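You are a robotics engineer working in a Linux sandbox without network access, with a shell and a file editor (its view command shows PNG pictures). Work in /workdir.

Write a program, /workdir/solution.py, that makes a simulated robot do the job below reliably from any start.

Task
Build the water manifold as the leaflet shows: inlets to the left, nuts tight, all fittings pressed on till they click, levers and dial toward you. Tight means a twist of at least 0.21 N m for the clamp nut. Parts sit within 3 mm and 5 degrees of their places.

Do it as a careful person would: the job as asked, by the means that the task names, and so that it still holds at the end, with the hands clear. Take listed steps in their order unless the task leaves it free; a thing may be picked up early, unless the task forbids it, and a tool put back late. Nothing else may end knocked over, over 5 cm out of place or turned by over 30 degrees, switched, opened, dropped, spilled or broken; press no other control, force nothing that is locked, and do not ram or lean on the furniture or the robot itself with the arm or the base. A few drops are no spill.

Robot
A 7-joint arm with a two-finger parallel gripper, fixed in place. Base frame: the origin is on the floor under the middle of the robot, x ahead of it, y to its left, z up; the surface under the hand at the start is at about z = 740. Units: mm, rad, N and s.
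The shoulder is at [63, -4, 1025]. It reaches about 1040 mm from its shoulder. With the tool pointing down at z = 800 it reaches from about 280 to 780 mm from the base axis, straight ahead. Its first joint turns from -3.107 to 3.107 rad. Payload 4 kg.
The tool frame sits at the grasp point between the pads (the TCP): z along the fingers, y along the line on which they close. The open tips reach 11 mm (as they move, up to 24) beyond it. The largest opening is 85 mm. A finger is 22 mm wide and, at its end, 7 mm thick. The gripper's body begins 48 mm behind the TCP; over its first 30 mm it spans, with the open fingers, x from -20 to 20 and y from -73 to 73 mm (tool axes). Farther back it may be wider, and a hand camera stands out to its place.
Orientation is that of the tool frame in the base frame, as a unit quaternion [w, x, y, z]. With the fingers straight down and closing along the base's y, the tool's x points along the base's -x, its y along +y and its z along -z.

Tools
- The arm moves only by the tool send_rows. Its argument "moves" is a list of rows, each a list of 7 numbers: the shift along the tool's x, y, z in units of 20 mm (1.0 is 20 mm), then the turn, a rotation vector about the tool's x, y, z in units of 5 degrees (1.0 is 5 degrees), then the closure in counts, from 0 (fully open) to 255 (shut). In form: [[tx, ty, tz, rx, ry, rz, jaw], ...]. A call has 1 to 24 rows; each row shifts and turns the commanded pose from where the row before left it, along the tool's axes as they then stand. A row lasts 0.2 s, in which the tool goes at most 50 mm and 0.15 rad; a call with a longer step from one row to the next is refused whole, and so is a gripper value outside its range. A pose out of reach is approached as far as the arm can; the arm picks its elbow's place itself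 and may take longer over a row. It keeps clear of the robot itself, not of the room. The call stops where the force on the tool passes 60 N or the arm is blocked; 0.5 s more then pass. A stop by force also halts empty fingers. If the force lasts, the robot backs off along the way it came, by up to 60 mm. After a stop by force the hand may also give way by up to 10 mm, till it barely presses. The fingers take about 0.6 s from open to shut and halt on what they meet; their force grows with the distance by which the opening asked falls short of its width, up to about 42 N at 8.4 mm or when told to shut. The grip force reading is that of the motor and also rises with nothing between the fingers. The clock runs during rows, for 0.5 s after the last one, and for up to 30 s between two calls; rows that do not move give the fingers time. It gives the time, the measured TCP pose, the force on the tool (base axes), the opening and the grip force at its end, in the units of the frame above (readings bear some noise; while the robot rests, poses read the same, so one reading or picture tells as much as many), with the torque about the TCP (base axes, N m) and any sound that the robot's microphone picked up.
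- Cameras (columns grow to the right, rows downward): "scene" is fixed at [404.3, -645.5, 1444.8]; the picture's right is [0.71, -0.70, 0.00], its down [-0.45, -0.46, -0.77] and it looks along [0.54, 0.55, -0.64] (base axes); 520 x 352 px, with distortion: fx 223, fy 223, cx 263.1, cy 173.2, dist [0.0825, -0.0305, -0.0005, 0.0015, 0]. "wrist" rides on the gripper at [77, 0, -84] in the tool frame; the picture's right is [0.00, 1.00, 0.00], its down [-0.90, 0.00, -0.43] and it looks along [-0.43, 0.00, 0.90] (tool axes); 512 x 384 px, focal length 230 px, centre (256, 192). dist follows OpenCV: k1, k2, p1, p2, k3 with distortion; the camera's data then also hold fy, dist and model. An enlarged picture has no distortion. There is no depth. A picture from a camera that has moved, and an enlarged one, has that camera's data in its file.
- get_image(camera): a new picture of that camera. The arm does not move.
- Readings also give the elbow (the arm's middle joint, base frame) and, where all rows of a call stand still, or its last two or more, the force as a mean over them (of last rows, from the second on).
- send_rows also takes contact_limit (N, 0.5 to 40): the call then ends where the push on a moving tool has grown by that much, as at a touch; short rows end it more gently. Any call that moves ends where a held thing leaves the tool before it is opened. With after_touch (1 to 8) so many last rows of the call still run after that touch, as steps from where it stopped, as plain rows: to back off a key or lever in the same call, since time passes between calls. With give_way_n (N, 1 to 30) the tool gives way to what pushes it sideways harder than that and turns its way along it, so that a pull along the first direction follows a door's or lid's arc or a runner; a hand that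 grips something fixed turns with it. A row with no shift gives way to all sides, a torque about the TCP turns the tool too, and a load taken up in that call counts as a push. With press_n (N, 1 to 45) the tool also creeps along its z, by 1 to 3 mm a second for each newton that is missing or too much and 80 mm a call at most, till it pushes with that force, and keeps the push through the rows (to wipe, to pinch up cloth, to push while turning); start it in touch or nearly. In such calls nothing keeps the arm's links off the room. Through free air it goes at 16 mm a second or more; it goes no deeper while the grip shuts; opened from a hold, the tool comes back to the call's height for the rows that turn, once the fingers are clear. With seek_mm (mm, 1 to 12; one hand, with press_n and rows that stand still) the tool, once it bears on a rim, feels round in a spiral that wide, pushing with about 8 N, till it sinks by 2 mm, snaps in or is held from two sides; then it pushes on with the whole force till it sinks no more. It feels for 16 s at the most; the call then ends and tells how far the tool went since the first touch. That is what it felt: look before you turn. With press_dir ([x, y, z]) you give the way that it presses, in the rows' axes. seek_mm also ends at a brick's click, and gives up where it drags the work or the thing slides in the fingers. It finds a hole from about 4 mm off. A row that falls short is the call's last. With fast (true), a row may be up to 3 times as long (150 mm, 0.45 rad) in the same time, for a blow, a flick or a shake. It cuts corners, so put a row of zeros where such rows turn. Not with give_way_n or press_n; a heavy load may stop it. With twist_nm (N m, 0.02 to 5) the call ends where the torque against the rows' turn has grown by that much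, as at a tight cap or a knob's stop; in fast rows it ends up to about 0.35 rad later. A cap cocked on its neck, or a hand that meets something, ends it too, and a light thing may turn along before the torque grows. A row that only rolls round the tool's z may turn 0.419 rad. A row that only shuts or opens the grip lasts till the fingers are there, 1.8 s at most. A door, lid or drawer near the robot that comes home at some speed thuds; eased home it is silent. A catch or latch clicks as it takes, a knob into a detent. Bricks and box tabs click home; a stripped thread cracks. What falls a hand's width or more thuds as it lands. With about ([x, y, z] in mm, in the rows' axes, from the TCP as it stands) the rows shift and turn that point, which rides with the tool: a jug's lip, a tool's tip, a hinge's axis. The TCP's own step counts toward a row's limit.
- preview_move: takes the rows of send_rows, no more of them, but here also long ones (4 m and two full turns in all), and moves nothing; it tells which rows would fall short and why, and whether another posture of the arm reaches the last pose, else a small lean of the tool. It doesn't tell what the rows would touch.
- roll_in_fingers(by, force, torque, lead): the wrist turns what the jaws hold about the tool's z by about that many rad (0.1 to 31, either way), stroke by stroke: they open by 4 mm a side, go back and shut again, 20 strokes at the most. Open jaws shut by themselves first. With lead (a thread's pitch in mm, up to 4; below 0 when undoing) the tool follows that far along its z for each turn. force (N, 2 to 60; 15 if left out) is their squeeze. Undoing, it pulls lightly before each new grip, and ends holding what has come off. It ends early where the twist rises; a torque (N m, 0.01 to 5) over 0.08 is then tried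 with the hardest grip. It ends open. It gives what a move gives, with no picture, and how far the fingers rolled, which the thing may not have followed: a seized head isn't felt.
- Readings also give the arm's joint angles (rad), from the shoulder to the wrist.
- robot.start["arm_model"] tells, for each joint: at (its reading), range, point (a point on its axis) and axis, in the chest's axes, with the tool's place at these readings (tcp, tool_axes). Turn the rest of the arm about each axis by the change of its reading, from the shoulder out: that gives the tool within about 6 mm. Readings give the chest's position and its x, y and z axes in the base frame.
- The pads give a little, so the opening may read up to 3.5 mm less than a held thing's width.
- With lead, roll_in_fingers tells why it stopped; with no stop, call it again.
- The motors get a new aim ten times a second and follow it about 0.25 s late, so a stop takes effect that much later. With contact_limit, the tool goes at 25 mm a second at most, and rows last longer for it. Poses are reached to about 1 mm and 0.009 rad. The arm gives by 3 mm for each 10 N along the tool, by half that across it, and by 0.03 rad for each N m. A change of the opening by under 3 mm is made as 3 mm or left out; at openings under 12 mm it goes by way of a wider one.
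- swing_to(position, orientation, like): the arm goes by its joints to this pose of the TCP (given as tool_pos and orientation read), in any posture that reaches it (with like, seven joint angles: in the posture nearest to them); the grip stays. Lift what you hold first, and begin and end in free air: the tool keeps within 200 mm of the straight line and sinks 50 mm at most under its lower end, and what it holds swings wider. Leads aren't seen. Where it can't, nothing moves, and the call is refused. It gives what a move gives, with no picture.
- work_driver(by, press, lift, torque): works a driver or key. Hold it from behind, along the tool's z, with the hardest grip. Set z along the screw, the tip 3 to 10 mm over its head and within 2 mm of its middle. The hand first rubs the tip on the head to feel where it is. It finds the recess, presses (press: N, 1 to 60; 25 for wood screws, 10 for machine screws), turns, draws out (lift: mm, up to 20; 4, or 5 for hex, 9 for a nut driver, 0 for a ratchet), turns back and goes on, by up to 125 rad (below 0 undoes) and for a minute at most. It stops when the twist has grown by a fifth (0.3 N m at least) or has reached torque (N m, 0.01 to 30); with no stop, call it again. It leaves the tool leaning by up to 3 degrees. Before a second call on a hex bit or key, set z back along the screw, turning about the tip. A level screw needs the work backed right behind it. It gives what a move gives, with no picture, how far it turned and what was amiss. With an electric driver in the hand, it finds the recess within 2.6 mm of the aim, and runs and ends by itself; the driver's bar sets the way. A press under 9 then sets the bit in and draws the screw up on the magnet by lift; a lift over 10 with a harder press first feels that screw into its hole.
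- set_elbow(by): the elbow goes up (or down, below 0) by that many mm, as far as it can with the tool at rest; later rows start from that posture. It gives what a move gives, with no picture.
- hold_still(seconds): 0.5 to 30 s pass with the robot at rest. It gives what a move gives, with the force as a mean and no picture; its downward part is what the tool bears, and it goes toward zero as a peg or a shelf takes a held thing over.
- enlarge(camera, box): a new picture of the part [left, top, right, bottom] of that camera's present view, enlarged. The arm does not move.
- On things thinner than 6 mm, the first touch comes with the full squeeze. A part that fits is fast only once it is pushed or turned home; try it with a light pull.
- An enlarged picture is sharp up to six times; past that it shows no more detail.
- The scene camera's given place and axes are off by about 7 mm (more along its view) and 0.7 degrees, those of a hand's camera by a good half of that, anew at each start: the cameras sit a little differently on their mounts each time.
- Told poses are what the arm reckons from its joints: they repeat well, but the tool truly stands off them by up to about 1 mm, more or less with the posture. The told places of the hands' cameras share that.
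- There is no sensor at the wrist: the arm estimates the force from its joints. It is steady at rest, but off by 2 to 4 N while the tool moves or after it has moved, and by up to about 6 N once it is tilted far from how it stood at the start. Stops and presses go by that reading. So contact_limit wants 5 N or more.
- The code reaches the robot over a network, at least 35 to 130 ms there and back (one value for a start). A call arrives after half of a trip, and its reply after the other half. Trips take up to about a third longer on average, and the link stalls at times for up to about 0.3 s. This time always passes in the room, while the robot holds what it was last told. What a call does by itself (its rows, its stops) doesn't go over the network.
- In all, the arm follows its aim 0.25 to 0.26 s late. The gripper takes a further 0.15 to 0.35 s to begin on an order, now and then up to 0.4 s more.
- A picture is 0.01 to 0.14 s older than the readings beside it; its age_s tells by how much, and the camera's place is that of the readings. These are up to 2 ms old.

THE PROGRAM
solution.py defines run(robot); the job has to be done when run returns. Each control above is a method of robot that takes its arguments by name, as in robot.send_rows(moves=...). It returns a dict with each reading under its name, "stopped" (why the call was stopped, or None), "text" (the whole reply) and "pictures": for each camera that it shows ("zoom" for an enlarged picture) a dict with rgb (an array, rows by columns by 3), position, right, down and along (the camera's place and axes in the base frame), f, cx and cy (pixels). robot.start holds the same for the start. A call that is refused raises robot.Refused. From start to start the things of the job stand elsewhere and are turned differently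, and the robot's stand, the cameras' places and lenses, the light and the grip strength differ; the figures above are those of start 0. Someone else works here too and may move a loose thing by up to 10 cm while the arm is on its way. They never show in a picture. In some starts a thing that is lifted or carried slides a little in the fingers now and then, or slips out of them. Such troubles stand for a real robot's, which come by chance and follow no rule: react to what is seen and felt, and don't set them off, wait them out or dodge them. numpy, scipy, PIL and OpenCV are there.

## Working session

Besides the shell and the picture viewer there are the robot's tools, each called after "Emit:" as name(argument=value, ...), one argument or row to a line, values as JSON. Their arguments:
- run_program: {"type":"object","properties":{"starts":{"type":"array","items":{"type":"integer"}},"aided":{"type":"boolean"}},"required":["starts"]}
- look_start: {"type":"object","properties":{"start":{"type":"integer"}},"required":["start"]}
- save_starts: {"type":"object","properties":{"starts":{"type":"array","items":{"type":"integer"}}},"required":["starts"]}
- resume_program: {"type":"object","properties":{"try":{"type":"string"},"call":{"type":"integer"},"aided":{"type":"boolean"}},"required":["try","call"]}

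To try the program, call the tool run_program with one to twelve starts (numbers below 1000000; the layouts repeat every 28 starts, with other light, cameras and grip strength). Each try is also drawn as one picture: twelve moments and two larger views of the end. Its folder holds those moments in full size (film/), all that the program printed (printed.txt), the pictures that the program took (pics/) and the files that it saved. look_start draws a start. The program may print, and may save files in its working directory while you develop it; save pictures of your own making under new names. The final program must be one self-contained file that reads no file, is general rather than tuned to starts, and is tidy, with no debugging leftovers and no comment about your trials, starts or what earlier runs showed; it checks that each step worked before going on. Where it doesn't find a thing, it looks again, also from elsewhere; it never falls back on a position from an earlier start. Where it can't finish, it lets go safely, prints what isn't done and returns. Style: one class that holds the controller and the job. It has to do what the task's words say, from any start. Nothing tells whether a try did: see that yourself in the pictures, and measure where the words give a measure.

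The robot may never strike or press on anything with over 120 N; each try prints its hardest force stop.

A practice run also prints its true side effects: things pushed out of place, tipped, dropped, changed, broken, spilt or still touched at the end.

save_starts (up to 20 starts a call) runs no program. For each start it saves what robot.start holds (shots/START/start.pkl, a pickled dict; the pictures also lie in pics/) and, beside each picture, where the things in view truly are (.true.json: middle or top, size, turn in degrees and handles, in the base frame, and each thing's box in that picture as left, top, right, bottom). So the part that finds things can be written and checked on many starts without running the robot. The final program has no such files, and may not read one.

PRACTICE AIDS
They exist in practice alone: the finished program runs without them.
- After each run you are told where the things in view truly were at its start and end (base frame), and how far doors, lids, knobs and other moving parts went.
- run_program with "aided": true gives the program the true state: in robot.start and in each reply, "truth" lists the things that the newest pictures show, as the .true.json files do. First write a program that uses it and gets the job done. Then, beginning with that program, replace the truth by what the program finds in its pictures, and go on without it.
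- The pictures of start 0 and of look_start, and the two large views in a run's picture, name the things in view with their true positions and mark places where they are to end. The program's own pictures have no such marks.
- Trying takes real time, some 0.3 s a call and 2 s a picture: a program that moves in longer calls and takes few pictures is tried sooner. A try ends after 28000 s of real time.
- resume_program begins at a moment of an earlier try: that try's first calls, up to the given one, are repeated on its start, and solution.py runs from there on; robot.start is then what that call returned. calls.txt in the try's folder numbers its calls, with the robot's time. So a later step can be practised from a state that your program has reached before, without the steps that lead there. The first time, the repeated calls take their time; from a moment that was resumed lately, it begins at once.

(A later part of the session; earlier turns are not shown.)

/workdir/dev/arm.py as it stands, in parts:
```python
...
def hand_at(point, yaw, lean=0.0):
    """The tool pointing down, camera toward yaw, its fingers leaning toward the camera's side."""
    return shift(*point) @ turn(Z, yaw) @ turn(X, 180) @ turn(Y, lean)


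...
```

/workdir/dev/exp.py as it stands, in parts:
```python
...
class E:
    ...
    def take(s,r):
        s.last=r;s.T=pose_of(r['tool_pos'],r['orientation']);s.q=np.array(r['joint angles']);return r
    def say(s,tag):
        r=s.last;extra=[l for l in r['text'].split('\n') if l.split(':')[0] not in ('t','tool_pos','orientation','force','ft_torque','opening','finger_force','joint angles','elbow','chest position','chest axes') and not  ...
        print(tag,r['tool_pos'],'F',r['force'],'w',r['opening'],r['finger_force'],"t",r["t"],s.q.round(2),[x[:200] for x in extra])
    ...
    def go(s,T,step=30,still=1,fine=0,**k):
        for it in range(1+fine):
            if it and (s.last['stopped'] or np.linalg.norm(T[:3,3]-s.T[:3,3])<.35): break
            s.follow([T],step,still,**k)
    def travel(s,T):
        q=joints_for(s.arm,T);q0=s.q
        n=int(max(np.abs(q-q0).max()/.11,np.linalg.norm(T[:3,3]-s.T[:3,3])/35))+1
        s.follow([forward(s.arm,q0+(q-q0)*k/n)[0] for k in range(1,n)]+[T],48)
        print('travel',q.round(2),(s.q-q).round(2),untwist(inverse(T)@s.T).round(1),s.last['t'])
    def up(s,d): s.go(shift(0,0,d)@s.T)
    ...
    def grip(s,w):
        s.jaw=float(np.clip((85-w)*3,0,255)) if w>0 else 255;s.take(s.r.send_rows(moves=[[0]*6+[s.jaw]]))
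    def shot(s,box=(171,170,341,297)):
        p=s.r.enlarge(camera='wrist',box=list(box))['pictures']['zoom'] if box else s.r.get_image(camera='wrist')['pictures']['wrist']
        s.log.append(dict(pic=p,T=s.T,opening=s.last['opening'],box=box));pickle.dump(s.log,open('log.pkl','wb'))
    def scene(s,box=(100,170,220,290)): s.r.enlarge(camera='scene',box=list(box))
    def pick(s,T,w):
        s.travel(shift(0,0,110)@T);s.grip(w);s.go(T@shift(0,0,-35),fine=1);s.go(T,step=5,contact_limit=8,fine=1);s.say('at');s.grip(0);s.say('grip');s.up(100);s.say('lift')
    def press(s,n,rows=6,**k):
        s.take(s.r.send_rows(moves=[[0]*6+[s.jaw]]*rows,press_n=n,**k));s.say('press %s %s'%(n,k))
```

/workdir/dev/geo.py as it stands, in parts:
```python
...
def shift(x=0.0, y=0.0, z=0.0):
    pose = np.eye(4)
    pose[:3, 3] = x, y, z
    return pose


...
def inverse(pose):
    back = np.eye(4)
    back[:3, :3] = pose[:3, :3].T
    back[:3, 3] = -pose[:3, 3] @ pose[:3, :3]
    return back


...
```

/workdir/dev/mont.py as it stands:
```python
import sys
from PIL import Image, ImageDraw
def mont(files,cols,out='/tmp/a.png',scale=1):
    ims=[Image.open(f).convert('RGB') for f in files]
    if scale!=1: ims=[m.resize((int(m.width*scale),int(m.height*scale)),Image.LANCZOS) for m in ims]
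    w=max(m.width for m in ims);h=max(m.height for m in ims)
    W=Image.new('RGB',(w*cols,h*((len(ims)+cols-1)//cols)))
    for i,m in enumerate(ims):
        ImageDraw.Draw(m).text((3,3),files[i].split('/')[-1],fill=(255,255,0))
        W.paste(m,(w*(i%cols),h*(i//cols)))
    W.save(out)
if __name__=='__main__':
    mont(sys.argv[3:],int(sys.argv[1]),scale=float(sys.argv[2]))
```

Emit:
resume_program(
  try="013_start0",
  call=117,
)

```text
start 0: the program ran to its end; ended at 382 s after 38 calls; force stops 0; side effects: none; picture: runs/014_start0/film.png
truly, at the start (base frame, mm): red manifold bar middle [625.0, 53.0, 762.0], turned -90.0 degrees; blue manifold bar middle [568.0, 53.0, 762.0], turned -90.0 degrees; clamp strap middle [578.0, 359.0, 745.0], turned -48.0 degrees; clamp strap middle [577.0, -201.0, 745.0], turned -177.0 degrees; red push-fit valve middle [453.0, 433.0, 751.0], turned -12.0 degrees; red push-fit valve middle [683.0, 542.0, 751.0], turned -56.0 degrees; white stop cap middle [321.0, 275.0, 753.0], turned -38.0 degrees; red push-fit valve middle [712.0, 467.0, 751.0], turned 0.0 degrees; red push-fit valve middle [675.0, 138.0, 751.0], turned -178.0 degrees; white stop cap middle [320.0, 154.0, 753.0], turned -30.0 degrees; blue push-fit valve middle [457.0, -201.0, 751.0], turned 180.0 degrees; blue push-fit valve middle [693.0, -18.0, 751.0], turned -100.0 degrees; blue push-fit valve middle [364.0, -73.0, 751.0], turned -8.0 degrees; pressure gauge middle [371.0, -135.0, 751.0], turned 8.0 degrees; blue push-fit valve middle [477.0, -382.0, 751.0], turned -92.0 degrees; blue push-fit valve middle [448.0, -139.0, 753.0], turned -98.0 degrees
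truly, at the end (base frame, mm): red manifold bar middle [501.0, 62.0, 786.0], turned -90.0 degrees; blue manifold bar middle [421.0, 63.0, 786.0], turned -90.0 degrees; clamp strap middle [580.0, 361.0, 745.0], turned -50.0 degrees; clamp strap middle [460.0, -100.0, 795.0], turned 180.0 degrees; red push-fit valve middle [483.0, 267.0, 751.0], turned 165.0 degrees; red push-fit valve middle [683.0, 542.0, 751.0], turned -56.0 degrees; white stop cap middle [321.0, 275.0, 753.0], turned -38.0 degrees; red push-fit valve middle [712.0, 467.0, 751.0], turned 0.0 degrees; red push-fit valve middle [675.0, 138.0, 751.0], turned -178.0 degrees; white stop cap middle [320.0, 154.0, 753.0], turned -30.0 degrees; blue push-fit valve middle [457.0, -201.0, 751.0], turned 180.0 degrees; blue push-fit valve middle [693.0, -18.0, 751.0], turned -100.0 degrees; blue push-fit valve middle [364.0, -73.0, 751.0], turned -8.0 degrees; pressure gauge middle [371.0, -135.0, 751.0], turned 8.0 degrees; blue push-fit valve middle [477.0, -382.0, 751.0], turned -92.0 degrees; blue push-fit valve middle [448.0, -139.0, 753.0], turned -98.0 degrees
-2.5:[0, 2, 1] -1.3:[0, 2, 1] -0.4:[0, 2, 1] 1.0:[0, 2, 1] 1.9:[0, 2, 1] 3.2:[0, 2, 2] 4.4:[0, 2, 1] 5.6:[1, 2, 2] 6.9:[1, 2, 2] 7.9:[0, 2, 1] 9.3:[0, 2, 2] 10.5:[0, 2, 2] 11.8:[0, 1, 1] 12.8:[0, 2, 1] 14.3:[0, 2, 1] 15.3:[1, 2, 2] 16.5:[1, 2, 2] 17.7:[1, 2, 2] 19.0:[1, 2, 2] 20.2:[1, 2, 1] 21.5:[1, 2, 1] 22.7:[1, 2, 1] 23.6:[1, 2, 1] 24.9:[1, 2, 1] 26.3:[1, 2, 1] 27.3:[1, 2, 1] 28.6:[1, 2, 1] 30.0:[1, 2, 1] 31.0:[0, 2, 1] 32.3:[0, 2, 1] 33.4:[0, 2, 1] 34.3:[0, 2, 1]
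dict_keys(['stopped', 'text', 't', 'tool_pos', 'orientation', 'force', 'ft_torque', 'opening', 'finger_force', 'joint angles', 'elbow', "joints allow a turn about the tool's z of", 'chest position', 'chest axes', 'pictures'])
```

```bash
cd /workdir; awk '$2>346 && $2<380' runs/013_start0/calls.txt | tr '\n' ';'
```

```text
118 347.8 s send_rows;119 347.9 s enlarge;120 349.1 s send_rows;121 350.1 s send_rows;122 351.0 s send_rows;123 351.1 s enlarge;124 353.1 s send_rows;125 370.3 s send_rows;126 372.5 s send_rows;127 372.6 s enlarge;128 373.6 s send_rows;129 373.6 s enlarge;130 375.2 s send_rows;131 376.8 s send_rows;132 376.9 s enlarge;133 377.0 s enlarge;
```

Emit:
resume_program(
  try="013_start0",
  call=123,
)

```text
start 0: the program ran to its end; ended at 388 s after 38 calls; force stops 0; side effects: none; picture: runs/015_start0/film.png
truly, at the start (base frame, mm): red manifold bar middle [625.0, 53.0, 762.0], turned -90.0 degrees; blue manifold bar middle [568.0, 53.0, 762.0], turned -90.0 degrees; clamp strap middle [578.0, 359.0, 745.0], turned -48.0 degrees; clamp strap middle [577.0, -201.0, 745.0], turned -177.0 degrees; red push-fit valve middle [453.0, 433.0, 751.0], turned -12.0 degrees; red push-fit valve middle [683.0, 542.0, 751.0], turned -56.0 degrees; white stop cap middle [321.0, 275.0, 753.0], turned -38.0 degrees; red push-fit valve middle [712.0, 467.0, 751.0], turned 0.0 degrees; red push-fit valve middle [675.0, 138.0, 751.0], turned -178.0 degrees; white stop cap middle [320.0, 154.0, 753.0], turned -30.0 degrees; blue push-fit valve middle [457.0, -201.0, 751.0], turned 180.0 degrees; blue push-fit valve middle [693.0, -18.0, 751.0], turned -100.0 degrees; blue push-fit valve middle [364.0, -73.0, 751.0], turned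 -8.0 degrees; pressure gauge middle [371.0, -135.0, 751.0], turned 8.0 degrees; blue push-fit valve middle [477.0, -382.0, 751.0], turned -92.0 degrees; blue push-fit valve middle [448.0, -139.0, 753.0], turned -98.0 degrees
truly, at the end (base frame, mm): red manifold bar middle [501.0, 62.0, 786.0], turned -90.0 degrees; blue manifold bar middle [421.0, 63.0, 787.0], turned -90.0 degrees; clamp strap middle [578.0, 359.0, 745.0], turned -48.0 degrees; clamp strap middle [460.0, -100.0, 795.0], turned 180.0 degrees; red push-fit valve middle [495.0, 159.0, 828.0], turned -90.0 degrees; red push-fit valve middle [683.0, 542.0, 751.0], turned -56.0 degrees; white stop cap middle [321.0, 275.0, 753.0], turned -38.0 degrees; red push-fit valve middle [712.0, 467.0, 751.0], turned 0.0 degrees; red push-fit valve middle [675.0, 138.0, 751.0], turned -178.0 degrees; white stop cap middle [320.0, 154.0, 753.0], turned -30.0 degrees; blue push-fit valve middle [457.0, -201.0, 751.0], turned 180.0 degrees; blue push-fit valve middle [693.0, -18.0, 751.0], turned -100.0 degrees; blue push-fit valve middle [364.0, -73.0, 751.0], turned -8.0 degrees; pressure gauge middle [371.0, -135.0, 751.0], turned 8.0 degrees; blue push-fit valve middle [477.0, -382.0, 751.0], turned -92.0 degrees; blue push-fit valve middle [448.0, -139.0, 753.0], turned -98.0 degrees
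-2.8:[0, 2, 0] -1.7:[0, 3, 0] -0.5:[0, 3, 0] 0.7:[0, 2, 0] 1.1:[-1, 2, 3] 2.2:[-1, 2, 2] 3.6:[0, 2, 3] 3.6:[0, 2, 3] 4.6:[0, 1, 6] 4.7:[-1, 1, 7] 5.1:[-1, 1, 9] 5.3:[-1, 1, 10] 5.7:[-1, 1, 11] 6.4:[-1, 1, 12] 6.5:[-1, 1, 13] 10.4:[0, 1, 9] 10.4:[0, 1, 12] 10.4:[-1, 1, 14] 10.5:[-1, 1, 15] 10.8:[-2, 0, 16] 11.5:[-2, 0, 19] 11.7:[-1, 1, 20] 11.9:[-3, 0, 22] 12.0:[-2, 1, 24] 12.1:[-3, 1, 26] 12.2:[-4, 1, 28] 12.3:[-4, 1, 30] 12.3:[-4, 0, 32] 12.4:[-4, -1, 34] 12.5:[-5, -1, 35] 12.6:[-5, -1, 37] 12.6:[-6, -1, 41]
dict_keys(['stopped', 'text', 't', 'tool_pos', 'orientation', 'force', 'ft_torque', 'opening', 'finger_force', 'joint angles', 'elbow', "joints allow a turn about the tool's z of", 'chest position', 'chest axes', 'pictures'])
```

View /workdir/runs/015_start0/film.png

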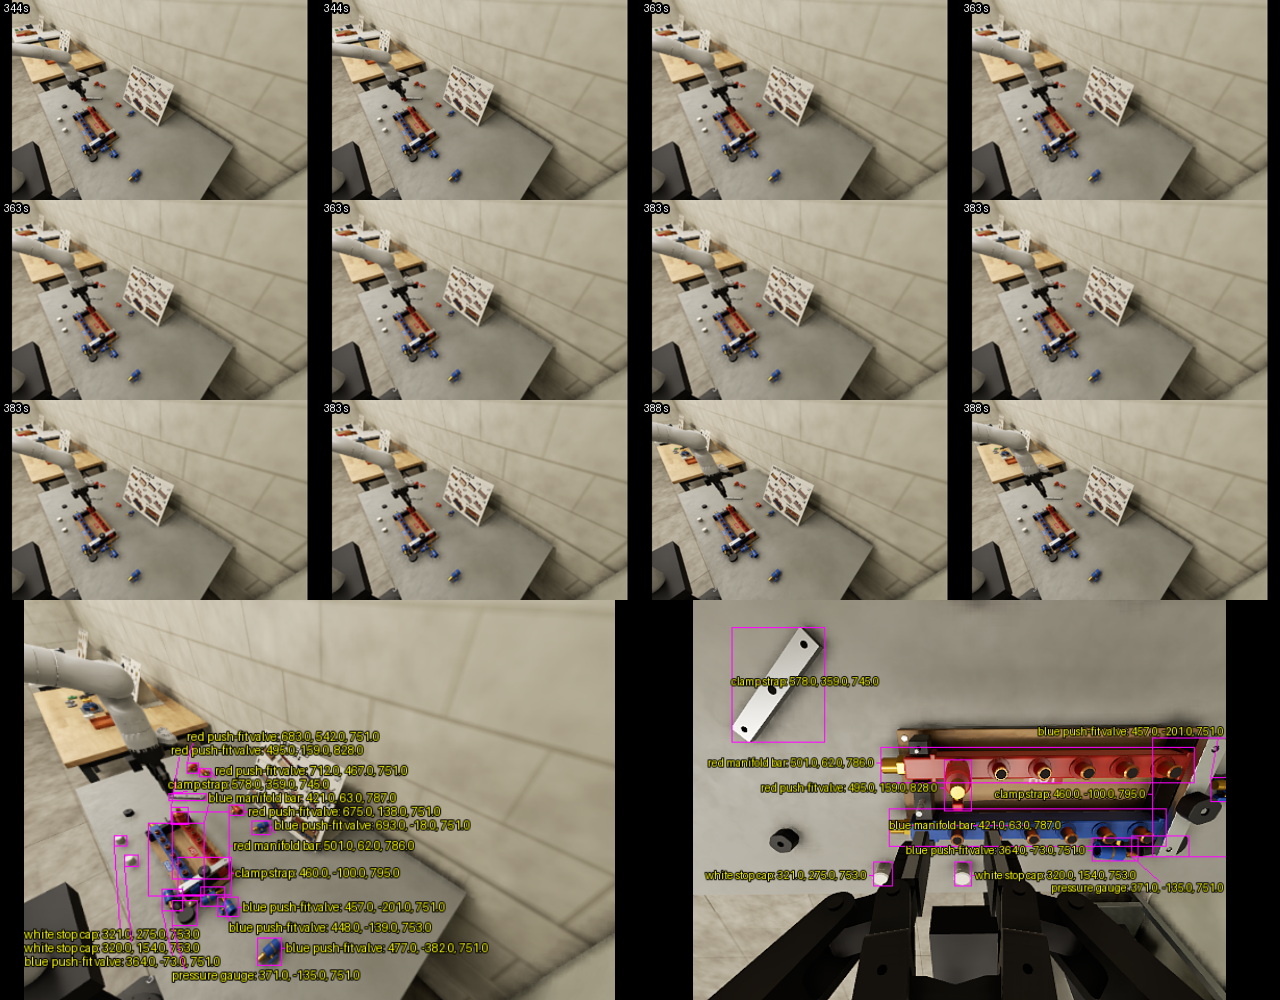

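```bash
cd /workdir; ls runs/015_start0 runs/015_start0/pics runs/015_start0/film | tail -40 | tr '\n' ' '; ls pics | head -30 | tr '\n' ' '
```

```text
runs/015_start0: calls.txt film film.png log.pkl pics printed.txt solution.py  runs/015_start0/film: 00_344s.png 01_344s.png 02_363s.png 03_363s.png 04_363s.png 05_363s.png 06_383s.png 07_383s.png 08_383s.png 09_383s.png 10_388s.png 11_388s.png  runs/015_start0/pics: 151_zoom.json 151_zoom.png 187_zoom.json 187_zoom.png 191_zoom.json 191_zoom.png 
```

```bash
cd /workdir; tail -2 runs/015_start0/calls.txt
cat > dev/e4.py <<'E'
def run(robot):
    e=E(robot);e.grip(0);T=hand_at((501.2,159.1,885),0);e.go(shift(0,0,30)@T,fine=1);e.go(T,fine=2);e.shot();z0=881.2;out=[]
    for i in range(32):
        r=e.take(robot.send_rows(moves=[[0,0,2/20,0,0,0,255],[0]*6+[255]]))
        out.append('%.1f:%s%s'%(z0-e.T[2,3],np.round(r['force']).astype(int).tolist(),' HEARD '+r['text'].split('heard')[1][:12] if 'heard' in r['text'] else ''))
        if r['stopped'] or r['force'][2]>56: break
    print(' '.join(out),r['stopped']);e.shot()
    e.up(30);e.grip(30);e.shot()
    T=hand_at((501.2,159.1,799+41+24.5),0);e.go(T,step=5,contact_limit=8);e.grip(0);e.say('grip');z0=e.T[2,3];out=[]
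    for i in range(12):
        r=e.take(robot.send_rows(moves=[[0,0,-2/20,0,0,0,255],[0]*6+[255]]))
        out.append('%.1f:%s%s'%(z0-e.T[2,3],np.round(r['force']).astype(int).tolist(),' HEARD '+r['text'].split('heard')[1][:12] if 'heard' in r['text'] else ''))
        if r['stopped'] or r['force'][2]<-15: break
    print(' '.join(out),r['stopped']);e.shot()
E
cat dev/geo.py dev/arm.py dev/exp.py dev/e4.py > solution.py
```

```text
160 388.2 s send_rows
161 388.3 s enlarge
```

Emit:
resume_program(
  try="015_start0",
  call=161,
)

```text
start 0: the program ran to its end; ended at 429 s after 44 calls; force stops 0; side effects: mf hot0 is still touched; picture: runs/016_start0/film.png
truly, at the start (base frame, mm): red manifold bar middle [625.0, 53.0, 762.0], turned -90.0 degrees; blue manifold bar middle [568.0, 53.0, 762.0], turned -90.0 degrees; clamp strap middle [578.0, 359.0, 745.0], turned -48.0 degrees; clamp strap middle [577.0, -201.0, 745.0], turned -177.0 degrees; red push-fit valve middle [453.0, 433.0, 751.0], turned -12.0 degrees; red push-fit valve middle [683.0, 542.0, 751.0], turned -56.0 degrees; white stop cap middle [321.0, 275.0, 753.0], turned -38.0 degrees; red push-fit valve middle [712.0, 467.0, 751.0], turned 0.0 degrees; red push-fit valve middle [675.0, 138.0, 751.0], turned -178.0 degrees; white stop cap middle [320.0, 154.0, 753.0], turned -30.0 degrees; blue push-fit valve middle [457.0, -201.0, 751.0], turned 180.0 degrees; blue push-fit valve middle [693.0, -18.0, 751.0], turned -100.0 degrees; blue push-fit valve middle [364.0, -73.0, 751.0], turned -8.0 degrees; pressure gauge middle [371.0, -135.0, 751.0], turned 8.0 degrees; blue push-fit valve middle [477.0, -382.0, 751.0], turned -92.0 degrees; blue push-fit valve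 middle [448.0, -139.0, 753.0], turned -98.0 degrees
truly, at the end (base frame, mm): red manifold bar middle [501.0, 62.0, 786.0], turned -90.0 degrees; blue manifold bar middle [421.0, 63.0, 787.0], turned -90.0 degrees; clamp strap middle [578.0, 359.0, 745.0], turned -48.0 degrees; clamp strap middle [460.0, -100.0, 795.0], turned 180.0 degrees; red push-fit valve middle [494.0, 159.0, 851.0], turned -90.0 degrees; red push-fit valve middle [683.0, 542.0, 751.0], turned -56.0 degrees; white stop cap middle [321.0, 275.0, 753.0], turned -38.0 degrees; red push-fit valve middle [712.0, 467.0, 751.0], turned 0.0 degrees; red push-fit valve middle [675.0, 138.0, 751.0], turned -178.0 degrees; white stop cap middle [320.0, 154.0, 753.0], turned -30.0 degrees; blue push-fit valve middle [457.0, -201.0, 751.0], turned 180.0 degrees; blue push-fit valve middle [693.0, -18.0, 751.0], turned -100.0 degrees; blue push-fit valve middle [364.0, -73.0, 751.0], turned -8.0 degrees; pressure gauge middle [371.0, -135.0, 751.0], turned 8.0 degrees; blue push-fit valve middle [477.0, -382.0, 751.0], turned -92.0 degrees; blue push-fit valve middle [448.0, -139.0, 753.0], turned -98.0 degrees
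-1.2:[0, 1, 0] -0.4:[0, 1, 1] 0.1:[0, 1, 4] 0.4:[0, 1, 8] 0.5:[-1, 1, 11] 0.7:[-1, 0, 14] 0.9:[-2, 1, 17] 1.2:[-2, 0, 20] 1.5:[-2, 0, 22] 1.6:[-3, 1, 26] 1.6:[-4, 0, 30] 1.7:[-4, 0, 33] 1.8:[-4, -1, 37] 2.0:[-5, 0, 40] 2.0:[-6, 0, 43] 2.1:[-6, -1, 47] 2.2:[-7, -1, 51] 2.3:[-8, -2, 54] 2.3:[-9, -2, 56] None
grip [500.7, 159.1, 861.8] F [-0.1, 2.1, 0.5] w 13.7 41.5 t 417.5 [ 0.65  0.61  0.47  1.72 -0.33  0.9  -0.04] ['mean force: [-0.04, 1.95, 0.37]']
-1.0:[0, 2, -3] -2.1:[0, 2, -6] -4.6:[1, 2, -6] -8.9:[0, 2, 0] -10.6:[0, 2, -1] -12.3:[-1, 2, -1] -14.3:[-1, 2, -1] -16.1:[0, 2, -1] -18.1:[0, 2, -1] -19.9:[0, 2, 0] -22.1:[-1, 2, 0] -24.2:[-1, 2, 0] None
```

```bash
cd /workdir
ls runs/004_start0/pics runs/005_start0/pics runs/006_start0/pics runs/002_start1/pics | grep png | tr '\n' ' '
```

```text
000_scene.png 000_wrist.png 000_scene.png 000_wrist.png 002_wrist.png 003_zoom.png 004_zoom.png 005_zoom.png 006_zoom.png 007_zoom.png 000_scene.png 000_wrist.png 002_wrist.png 005_wrist.png 006_zoom.png 007_zoom.png 008_zoom.png 009_zoom.png 010_zoom.png 011_zoom.png 012_zoom.png 013_zoom.png 014_zoom.png 015_zoom.png 016_zoom.png 017_zoom.png 021_wrist.png 022_zoom.png 024_wrist.png 025_zoom.png 000_scene.png 000_wrist.png 003_wrist.png 004_zoom.png 007_wrist.png 008_zoom.png 010_wrist.png 011_zoom.png 014_wrist.png 015_zoom.png 017_wrist.png 018_zoom.png 
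```

```bash
cd /workdir; python3 dev/mont.py 4 0.75 runs/005_start0/pics/0{06,07,08,09,10,11,12,13,14,15,16,17}_zoom.png
```

```text
(no output)
```

View /tmp/a.png

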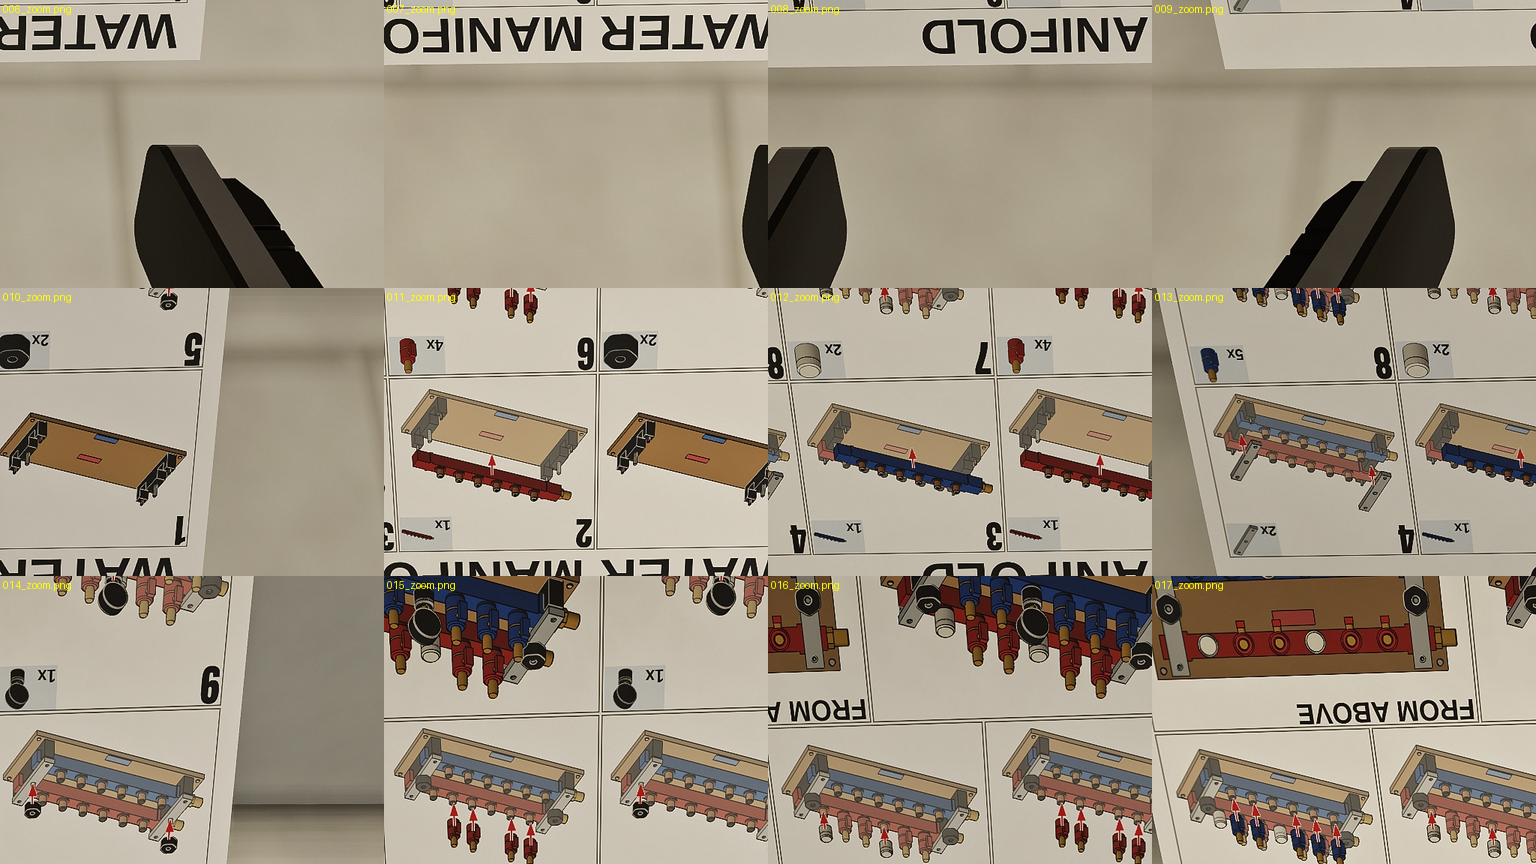

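```bash
cd /workdir; python3 - <<'E'
import cv2,numpy as np
a=[cv2.resize(cv2.imread(f'runs/005_start0/pics/0{k}_zoom.png')[:190][::-1,::-1],None,fx=2.6,fy=2.6,interpolation=cv2.INTER_CUBIC) for k in (15,16)]
cv2.imwrite('/tmp/a.png',np.vstack(a))
E
```

```text
(no output)
```

View /tmp/a.png

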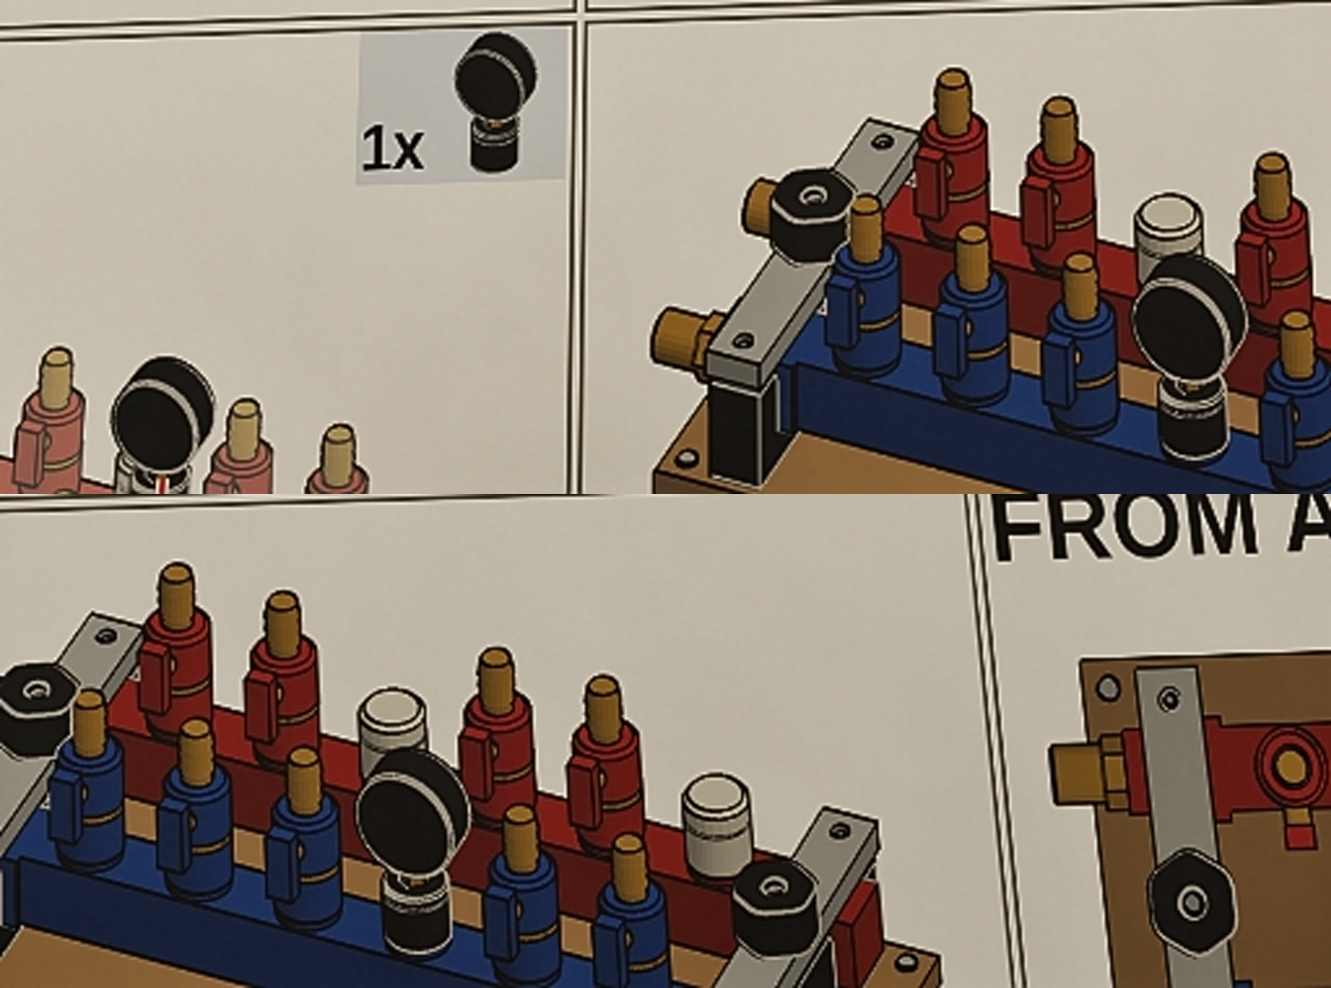

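```bash
cd /workdir; tail -2 runs/016_start0/calls.txt
cat > dev/e4.py <<'E'
def profile(e,z0,step=1.5,most=46,n=40):
    out=[]
    for i in range(n):
        r=e.take(e.r.send_rows(moves=[[0,0,step/20,0,0,0,e.jaw],[0]*6+[e.jaw]]))
        out.append('%.1f:%s%s'%(z0-e.T[2,3],','.join(map(str,np.round(r['force']).astype(int))),' HEARD'+r['text'].split('heard')[1][:8] if 'heard' in r['text'] else ''))
        if r['stopped'] or r['force'][2]>most: break
    print(' '.join(out),r['stopped'])
def truth(e,name):
    r=e.r.enlarge(camera='wrist',box=[171,150,341,277])
    print([(t['centre'],t['yaw'],t['tilt']) for t in r.get('truth',[]) if name in t['name'] and t['centre'][2]>780] if isinstance(r.get('truth'),list) else r.get('truth'))
def run(robot):
    e=E(robot);e.jaw=255;e.up(30);truth(e,'valve')
    z0=861.8+10
    T=hand_at((501.0,115.1,z0+3),0);e.go(shift(0,0,30)@T);e.go(T,fine=2);truth(e,'valve');profile(e,z0);truth(e,'valve')
    e.press(45,10);truth(e,'valve')
    for r in ([0,0,0,0,0,1.5],[0,0,0,0,0,-3],[0,0,0,0,0,1.5],[0,0,0,.4,0,0],[0,0,0,-.8,0,0],[0,0,0,.4,.4,0],[0,0,0,0,-.8,0],[0,0,0,0,.4,0]):
        e.take(robot.send_rows(moves=[list(np.array(r)/3)+[255]]*3,press_n=40,about=[0,0,55]));print(r,round(z0-e.T[2,3],1),e.last['force'],'heard' in e.last['text'])
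    truth(e,'valve');e.up(10);e.grip(30);e.up(100);e.scene((120,170,200,230))
    G=hand_at((321.5,154.5,740.3+8+24),90);e.pick(G,40);z0=809+8+24.3
    T=hand_at((501.0,-60.9,z0+3),90);e.travel(shift(0,0,60)@T);e.go(T,fine=2);truth(e,'cap');profile(e,z0);truth(e,'cap');e.up(10);e.grip(40);e.up(100)
E
cat dev/geo.py dev/arm.py dev/exp.py dev/e4.py > solution.py
```

```text
204 429.2 s send_rows
205 429.3 s enlarge
```

Emit:
resume_program(
  try="016_start0",
  call=205,
  aided=true,
)

```text
start 0: the program ran to its end; ended at 536 s after 101 calls; force stops 0; side effects: none; picture: runs/017_start0/film.png
truly, at the start (base frame, mm): red manifold bar middle [625.0, 53.0, 762.0], turned -90.0 degrees; blue manifold bar middle [568.0, 53.0, 762.0], turned -90.0 degrees; clamp strap middle [578.0, 359.0, 745.0], turned -48.0 degrees; clamp strap middle [577.0, -201.0, 745.0], turned -177.0 degrees; red push-fit valve middle [453.0, 433.0, 751.0], turned -12.0 degrees; red push-fit valve middle [683.0, 542.0, 751.0], turned -56.0 degrees; white stop cap middle [321.0, 275.0, 753.0], turned -38.0 degrees; red push-fit valve middle [712.0, 467.0, 751.0], turned 0.0 degrees; red push-fit valve middle [675.0, 138.0, 751.0], turned -178.0 degrees; white stop cap middle [320.0, 154.0, 753.0], turned -30.0 degrees; blue push-fit valve middle [457.0, -201.0, 751.0], turned 180.0 degrees; blue push-fit valve middle [693.0, -18.0, 751.0], turned -100.0 degrees; blue push-fit valve middle [364.0, -73.0, 751.0], turned -8.0 degrees; pressure gauge middle [371.0, -135.0, 751.0], turned 8.0 degrees; blue push-fit valve middle [477.0, -382.0, 751.0], turned -92.0 degrees; blue push-fit valve middle [448.0, -139.0, 753.0], turned -98.0 degrees
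truly, at the end (base frame, mm): red manifold bar middle [501.0, 62.0, 786.0], turned -90.0 degrees; blue manifold bar middle [421.0, 63.0, 786.0], turned -90.0 degrees; clamp strap middle [460.0, -100.0, 795.0], turned 180.0 degrees; red push-fit valve middle [683.0, 542.0, 751.0], turned -56.0 degrees; white stop cap middle [321.0, 275.0, 753.0], turned -38.0 degrees; red push-fit valve middle [712.0, 467.0, 751.0], turned 0.0 degrees; red push-fit valve middle [675.0, 138.0, 751.0], turned -178.0 degrees; white stop cap middle [501.0, -61.0, 806.0], turned -30.0 degrees; blue push-fit valve middle [457.0, -201.0, 751.0], turned 180.0 degrees; blue push-fit valve middle [693.0, -18.0, 751.0], turned -100.0 degrees; blue push-fit valve middle [364.0, -73.0, 751.0], turned -8.0 degrees; pressure gauge middle [371.0, -135.0, 751.0], turned 8.0 degrees; blue push-fit valve middle [477.0, -382.0, 751.0], turned -92.0 degrees; blue push-fit valve middle [448.0, -139.0, 753.0], turned -98.0 degrees; clamp nut middle [381.0, 410.0, 749.0], turned 65.0 degrees; clamp nut middle [460.0, -100.0, 809.0], turned -158.0 degrees
[([495.0, 159.0, 882.0], -90.0, 0)]
[([495.0, 115.0, 839.0], -90.0, 0)]
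-1.1:1,2,1 0.3:0,2,1 1.5:0,2,1 2.6:0,2,2 3.2:0,2,5 3.7:-1,1,7 3.8:-2,1,9 4.3:-2,1,10 4.9:-2,1,12 9.1:-1,2,8 9.1:-1,1,9 9.4:-2,1,13 9.6:-2,1,15 10.1:-3,1,17 10.6:-3,1,20 10.9:-3,2,22 10.9:-3,1,24 11.0:-4,1,26 11.2:-4,1,28 11.4:-5,1,32 11.7:-6,1,34 11.7:-6,1,36 11.9:-6,1,39 11.9:-6,0,41 12.1:-7,0,45 12.1:-7,0,47 None
[([497.0, 115.0, 827.0], -90.0, 6)]
press 45 {} [505.0, 115.3, 859.6] F [-6.3, 0.3, 43.3] w 13.7 41.8 t 462.6 [ 0.56  0.59  0.46  1.76 -0.34  0.86  0.06] ['mean force: [-6.73, 0.21, 44.79]']
[([497.0, 115.0, 827.0], -90.0, 6)]
[0, 0, 0, 0, 0, 1.5] 12.4 [-6.6, -0.7, 39.4] False
[0, 0, 0, 0, 0, -3] 16.3 [-8.5, -0.2, 38.4] True
[0, 0, 0, 0, 0, 1.5] 16.4 [-8.7, -1.1, 41.1] False
[0, 0, 0, 0.4, 0, 0] 16.5 [-9.3, 1.1, 38.9] False
[0, 0, 0, -0.8, 0, 0] 16.5 [-8.8, -2.4, 38.1] False
[0, 0, 0, 0.4, 0.4, 0] 16.8 [-5.9, -1.5, 37.6] False
[0, 0, 0, 0, -0.8, 0] 16.4 [-10.9, -1.9, 40.0] False
[0, 0, 0, 0, 0.4, 0] 16.5 [-9.9, -1.4, 39.6] False
[([495.0, 116.0, 822.0], -93.0, 1)]
travel [0.53 0.24 0.   2.2  0.   0.7  1.04] [ 0.07 -0.    0.08  0.   -0.04  0.01  0.04] [ 0.1 -0.5 -0.5  0.2  0.1 -0. ] 481.7
at [321.5, 155.1, 771.8] F [-1.2, 0.5, 0.6] w 40.0 0.0 t 488.2 [ 0.57  0.55  0.04  2.32 -0.06  0.28  1.09] []
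grip [321.5, 155.2, 771.9] F [-1.1, 0.4, 0.7] w 24.9 42.0 t 489.4 [ 0.57  0.55  0.04  2.32 -0.06  0.28  1.09] ['mean force: [-1.09, 0.48, 0.6]']
lift [321.9, 154.7, 872.1] F [-0.3, 1.8, -0.1] w 24.9 42.3 t 491.0 [ 0.58  0.27  0.06  2.22 -0.02  0.66  1.06] []
travel [-0.14  0.47  0.    1.73  0.    0.94  1.71] [ 0.12 -0.    0.18  0.01 -0.09  0.    0.09] [-0.2 -0.5  0.2  0.1 -0.1  0.2] 493.7
[([501.0, -62.0, 826.0], -30.0, 0)]
-0.8:0,1,1 0.0:0,1,1 1.3:0,1,1 2.4:-1,0,3 2.6:-1,0,5 6.1:0,1,0 7.8:0,1,1 8.9:0,1,1 10.4:0,1,0 11.6:0,0,1 13.9:0,0,1 14.9:0,1,1 15.1:0,1,4 15.2:-1,1,7 15.3:-2,1,9 15.3:-3,1,14 15.3:-4,1,16 15.4:-4,1,20 15.4:-5,1,22 15.3:-6,1,24 16.5:-7,2,26 HEARD: snap 16.4:-8,3,30 16.5:-9,3,32 17.6:-9,3,33 19.0:-10,3,33 20.7:-10,3,33 21.9:-8,2,33 23.1:-8,2,33 24.7:-9,2,33 27.6:-7,2,30 27.6:-8,2,34 27.6:-9,2,38 27.6:-10,2,40 27.7:-11,2,42 27.8:-12,3,45 27.9:-12,3,48 None
[([501.0, -61.0, 806.0], -30.0, 0)]
```

```bash
cd /workdir
sed -n 205,214p runs/017_start0/calls.txt | tr '\n' ';'
cat > dev/e5.py <<'E'
def run(robot):
    e=E(robot);e.jaw=255;e.up(10);z0=861.8+10
    for dx,dy in [(-1,0),(-.5,0),(-1.5,0),(-2,0),(0,0),(-1,.5),(-1,1),(-1,-.5),(-1,-1),(-2.5,0),(-1,1.6),(-1,-1.6),(.5,0)]:
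        T=hand_at((501.0+dx,115.1+dy,z0+3),0);e.go(shift(0,0,6)@T);e.go(T,fine=3);p=e.T[:3,3].copy();f=np.array(e.last['force'])
        e.take(robot.send_rows(moves=[[0,0,1.5/20,0,0,0,255]]*11,contact_limit=5))
        r=robot.enlarge(camera='wrist',box=[171,150,341,277])
        print((dx,dy),(p[:2]-(501,115.1)).round(1),(e.T[:2,3]-(501,115.1)).round(1),round(z0-e.T[2,3],1),(e.last['force']-f).round(1),[(t['centre'],t['tilt']) for t in r['truth'] if 'valve' in t['name'] and t['centre'][2]>780])
        e.up(z0+5-e.T[2,3])
E
cat dev/geo.py dev/arm.py dev/exp.py dev/e5.py > solution.py
```

```text
205 429.3 s enlarge;206 430.3 s send_rows;207 430.4 s enlarge;208 431.5 s send_rows;209 432.5 s send_rows;210 433.5 s send_rows;211 434.5 s send_rows;212 434.6 s enlarge;213 435.5 s send_rows;214 436.5 s send_rows;
```

Emit:
resume_program(
  try="016_start0",
  call=205,
  aided=true,
)

```text
start 0: the program ran to its end; ended at 525 s after 96 calls; force stops 0; side effects: mf hot0 is still touched; picture: runs/018_start0/film.png
truly, at the start (base frame, mm): red manifold bar middle [625.0, 53.0, 762.0], turned -90.0 degrees; blue manifold bar middle [568.0, 53.0, 762.0], turned -90.0 degrees; clamp strap middle [578.0, 359.0, 745.0], turned -48.0 degrees; clamp strap middle [577.0, -201.0, 745.0], turned -177.0 degrees; red push-fit valve middle [453.0, 433.0, 751.0], turned -12.0 degrees; red push-fit valve middle [683.0, 542.0, 751.0], turned -56.0 degrees; white stop cap middle [321.0, 275.0, 753.0], turned -38.0 degrees; red push-fit valve middle [712.0, 467.0, 751.0], turned 0.0 degrees; red push-fit valve middle [675.0, 138.0, 751.0], turned -178.0 degrees; white stop cap middle [320.0, 154.0, 753.0], turned -30.0 degrees; blue push-fit valve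 middle [457.0, -201.0, 751.0], turned 180.0 degrees; blue push-fit valve middle [693.0, -18.0, 751.0], turned -100.0 degrees; blue push-fit valve middle [364.0, -73.0, 751.0], turned -8.0 degrees; pressure gauge middle [371.0, -135.0, 751.0], turned 8.0 degrees; blue push-fit valve middle [477.0, -382.0, 751.0], turned -92.0 degrees; blue push-fit valve middle [448.0, -139.0, 753.0], turned -98.0 degrees
truly, at the end (base frame, mm): red manifold bar middle [501.0, 62.0, 786.0], turned -90.0 degrees; blue manifold bar middle [421.0, 63.0, 787.0], turned -90.0 degrees; clamp strap middle [578.0, 359.0, 745.0], turned -48.0 degrees; clamp strap middle [460.0, -100.0, 795.0], turned 180.0 degrees; red push-fit valve middle [495.0, 115.0, 842.0], turned -90.0 degrees; red push-fit valve middle [683.0, 542.0, 751.0], turned -56.0 degrees; white stop cap middle [321.0, 275.0, 753.0], turned -38.0 degrees; red push-fit valve middle [712.0, 467.0, 751.0], turned 0.0 degrees; red push-fit valve middle [675.0, 138.0, 751.0], turned -178.0 degrees; white stop cap middle [320.0, 154.0, 753.0], turned -30.0 degrees; blue push-fit valve middle [457.0, -201.0, 751.0], turned 180.0 degrees; blue push-fit valve middle [693.0, -18.0, 751.0], turned -100.0 degrees; blue push-fit valve middle [364.0, -73.0, 751.0], turned -8.0 degrees; pressure gauge middle [371.0, -135.0, 751.0], turned 8.0 degrees; blue push-fit valve middle [477.0, -382.0, 751.0], turned -92.0 degrees; blue push-fit valve middle [448.0, -139.0, 753.0], turned -98.0 degrees
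(-1, 0) [-0.7  0. ] [-0.6  0.3] 2.8 [-0.9 -0.4  1.7] [([494.0, 115.0, 834.0], 0)]
(-0.5, 0) [-0.6  0. ] [-0.8  0.1] 2.8 [-0.1  0.   1.1] [([494.0, 115.0, 834.0], 0)]
(-1.5, 0) [-1.8  0.5] [-1.5 -0.2] 3.0 [-0.8  0.   1.1] [([494.0, 115.0, 834.0], 1)]
(-2, 0) [-2.2 -0.6] [-2.1  0. ] 3.0 [-0.5 -0.7  2.2] [([493.0, 115.0, 834.0], 2)]
(0, 0) [0.1 0.5] [-0.6  0.1] 3.2 [-1.   0.   2.2] [([494.0, 115.0, 834.0], 0)]
(-1, 0.5) [-0.9  0.8] [-0.9  0.3] 3.1 [-0.3  0.4  0.7] [([494.0, 115.0, 834.0], 0)]
(-1, 1) [-1.   0.9] [-0.5  0.2] 3.2 [ 0.2 -0.3  2.2] [([494.0, 115.0, 834.0], 0)]
(-1, -0.5) [-1.1 -0.4] [-0.8  0.2] 3.0 [-0.2  0.9  1.3] [([494.0, 115.0, 834.0], 0)]
(-1, -1) [-1.3 -1. ] [-1.1 -0.2] 3.4 [-0.4 -0.2  1.2] [([494.0, 115.0, 834.0], 1)]
(-2.5, 0) [-2.3  0.2] [-1.9  0. ] 3.5 [ 0.7 -1.   1.8] [([493.0, 115.0, 834.0], 2)]
(-1, 1.6) [-1.   1.8] [-1.6  1.3] 2.1 [-0.3 -0.5  1. ] [([494.0, 116.0, 835.0], 2)]
(-1, -1.6) [-2.  -2.1] [-1.7 -1.8] 1.4 [0.4 0.8 0.9] [([493.0, 114.0, 836.0], 1)]
(0.5, 0) [ 0.  -0.1] [ 0.  -0.6] 3.4 [ 0.7 -0.2  2. ] [([494.0, 115.0, 834.0], 1)]
```

```bash
cd /workdir
cat > dev/e5.py <<'E'
def tr(e):
    r=e.r.enlarge(camera='wrist',box=[171,150,341,277]);return [(t['centre'],t['yaw'],t['tilt']) for t in r['truth'] if 'red p' in t['name'] and abs(t['centre'][0]-480)<40 and abs(t['centre'][1]-100)<60]
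def push(e,T,feedback):
    e.go(shift(0,0,30)@T);e.go(shift(0,0,3)@T,fine=3);f0=np.array(e.last['force']);out=[]
    for i in range(26):
        f=np.array(e.last['force'])-f0;d=np.r_[(T[:2,3]-e.T[:2,3])*.7+.2*f[:2],0]*feedback+[0,0,-2]
        r=e.take(e.r.send_rows(moves=[[*(e.T[:3,:3].T@d/20),0,0,0,255],[0]*6+[255]]));f=np.array(r['force'])-f0
        out.append('%.1f(%.1f):%d,%d'%(T[2,3]-e.T[2,3],e.T[0,3]-T[0,3],round(f[0]),round(f[2])))
        if f[2]>30 or T[2,3]-e.T[2,3]>13: break
    print(' '.join(out),tr(e));e.up(14);e.up(30)
def run(robot):
    e=E(robot);e.jaw=255;e.up(30);Q=shift(500.3,115.3,809);S=shift(466,80,750.3);g=hand_at((0,0,41+24.5-2.7),0)
    for name,new,w,fb in (('barb',hand_at((0,0,39.5+24.5),0),30,1),('body',hand_at((0,0,16+24),0),36,0),('body',hand_at((0,0,16+24),0),36,1),('lever',hand_at((-6.25,0,18+23),90),48,0),('lever',hand_at((-6.25,0,18+23),90),48,1),('barb',hand_at((0,0,39.5+24.5),0),30,1)):
        S=shift(466,80,750.3) if name!='lever' or 0 else shift(466,80,750.3)
        P=shift(500,290,740.3)
        e.go(shift(0,0,100)@P@g);e.go(shift(0,0,6)@P@g,fine=2);e.go(shift(0,0,-4)@P@g,step=1.5,contact_limit=5);e.grip(50);e.up(60)
        g=new;e.grip(w);e.go(shift(0,0,50)@P@g);e.go(P@g,fine=3);e.grip(0);g=inverse(P)@e.T;print(name,fb,e.last['opening'],end=' ');e.up(110)
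        push(e,Q@g,fb)
E
cat dev/geo.py dev/arm.py dev/exp.py dev/e5.py > solution.py
```

```text
(no output)
```

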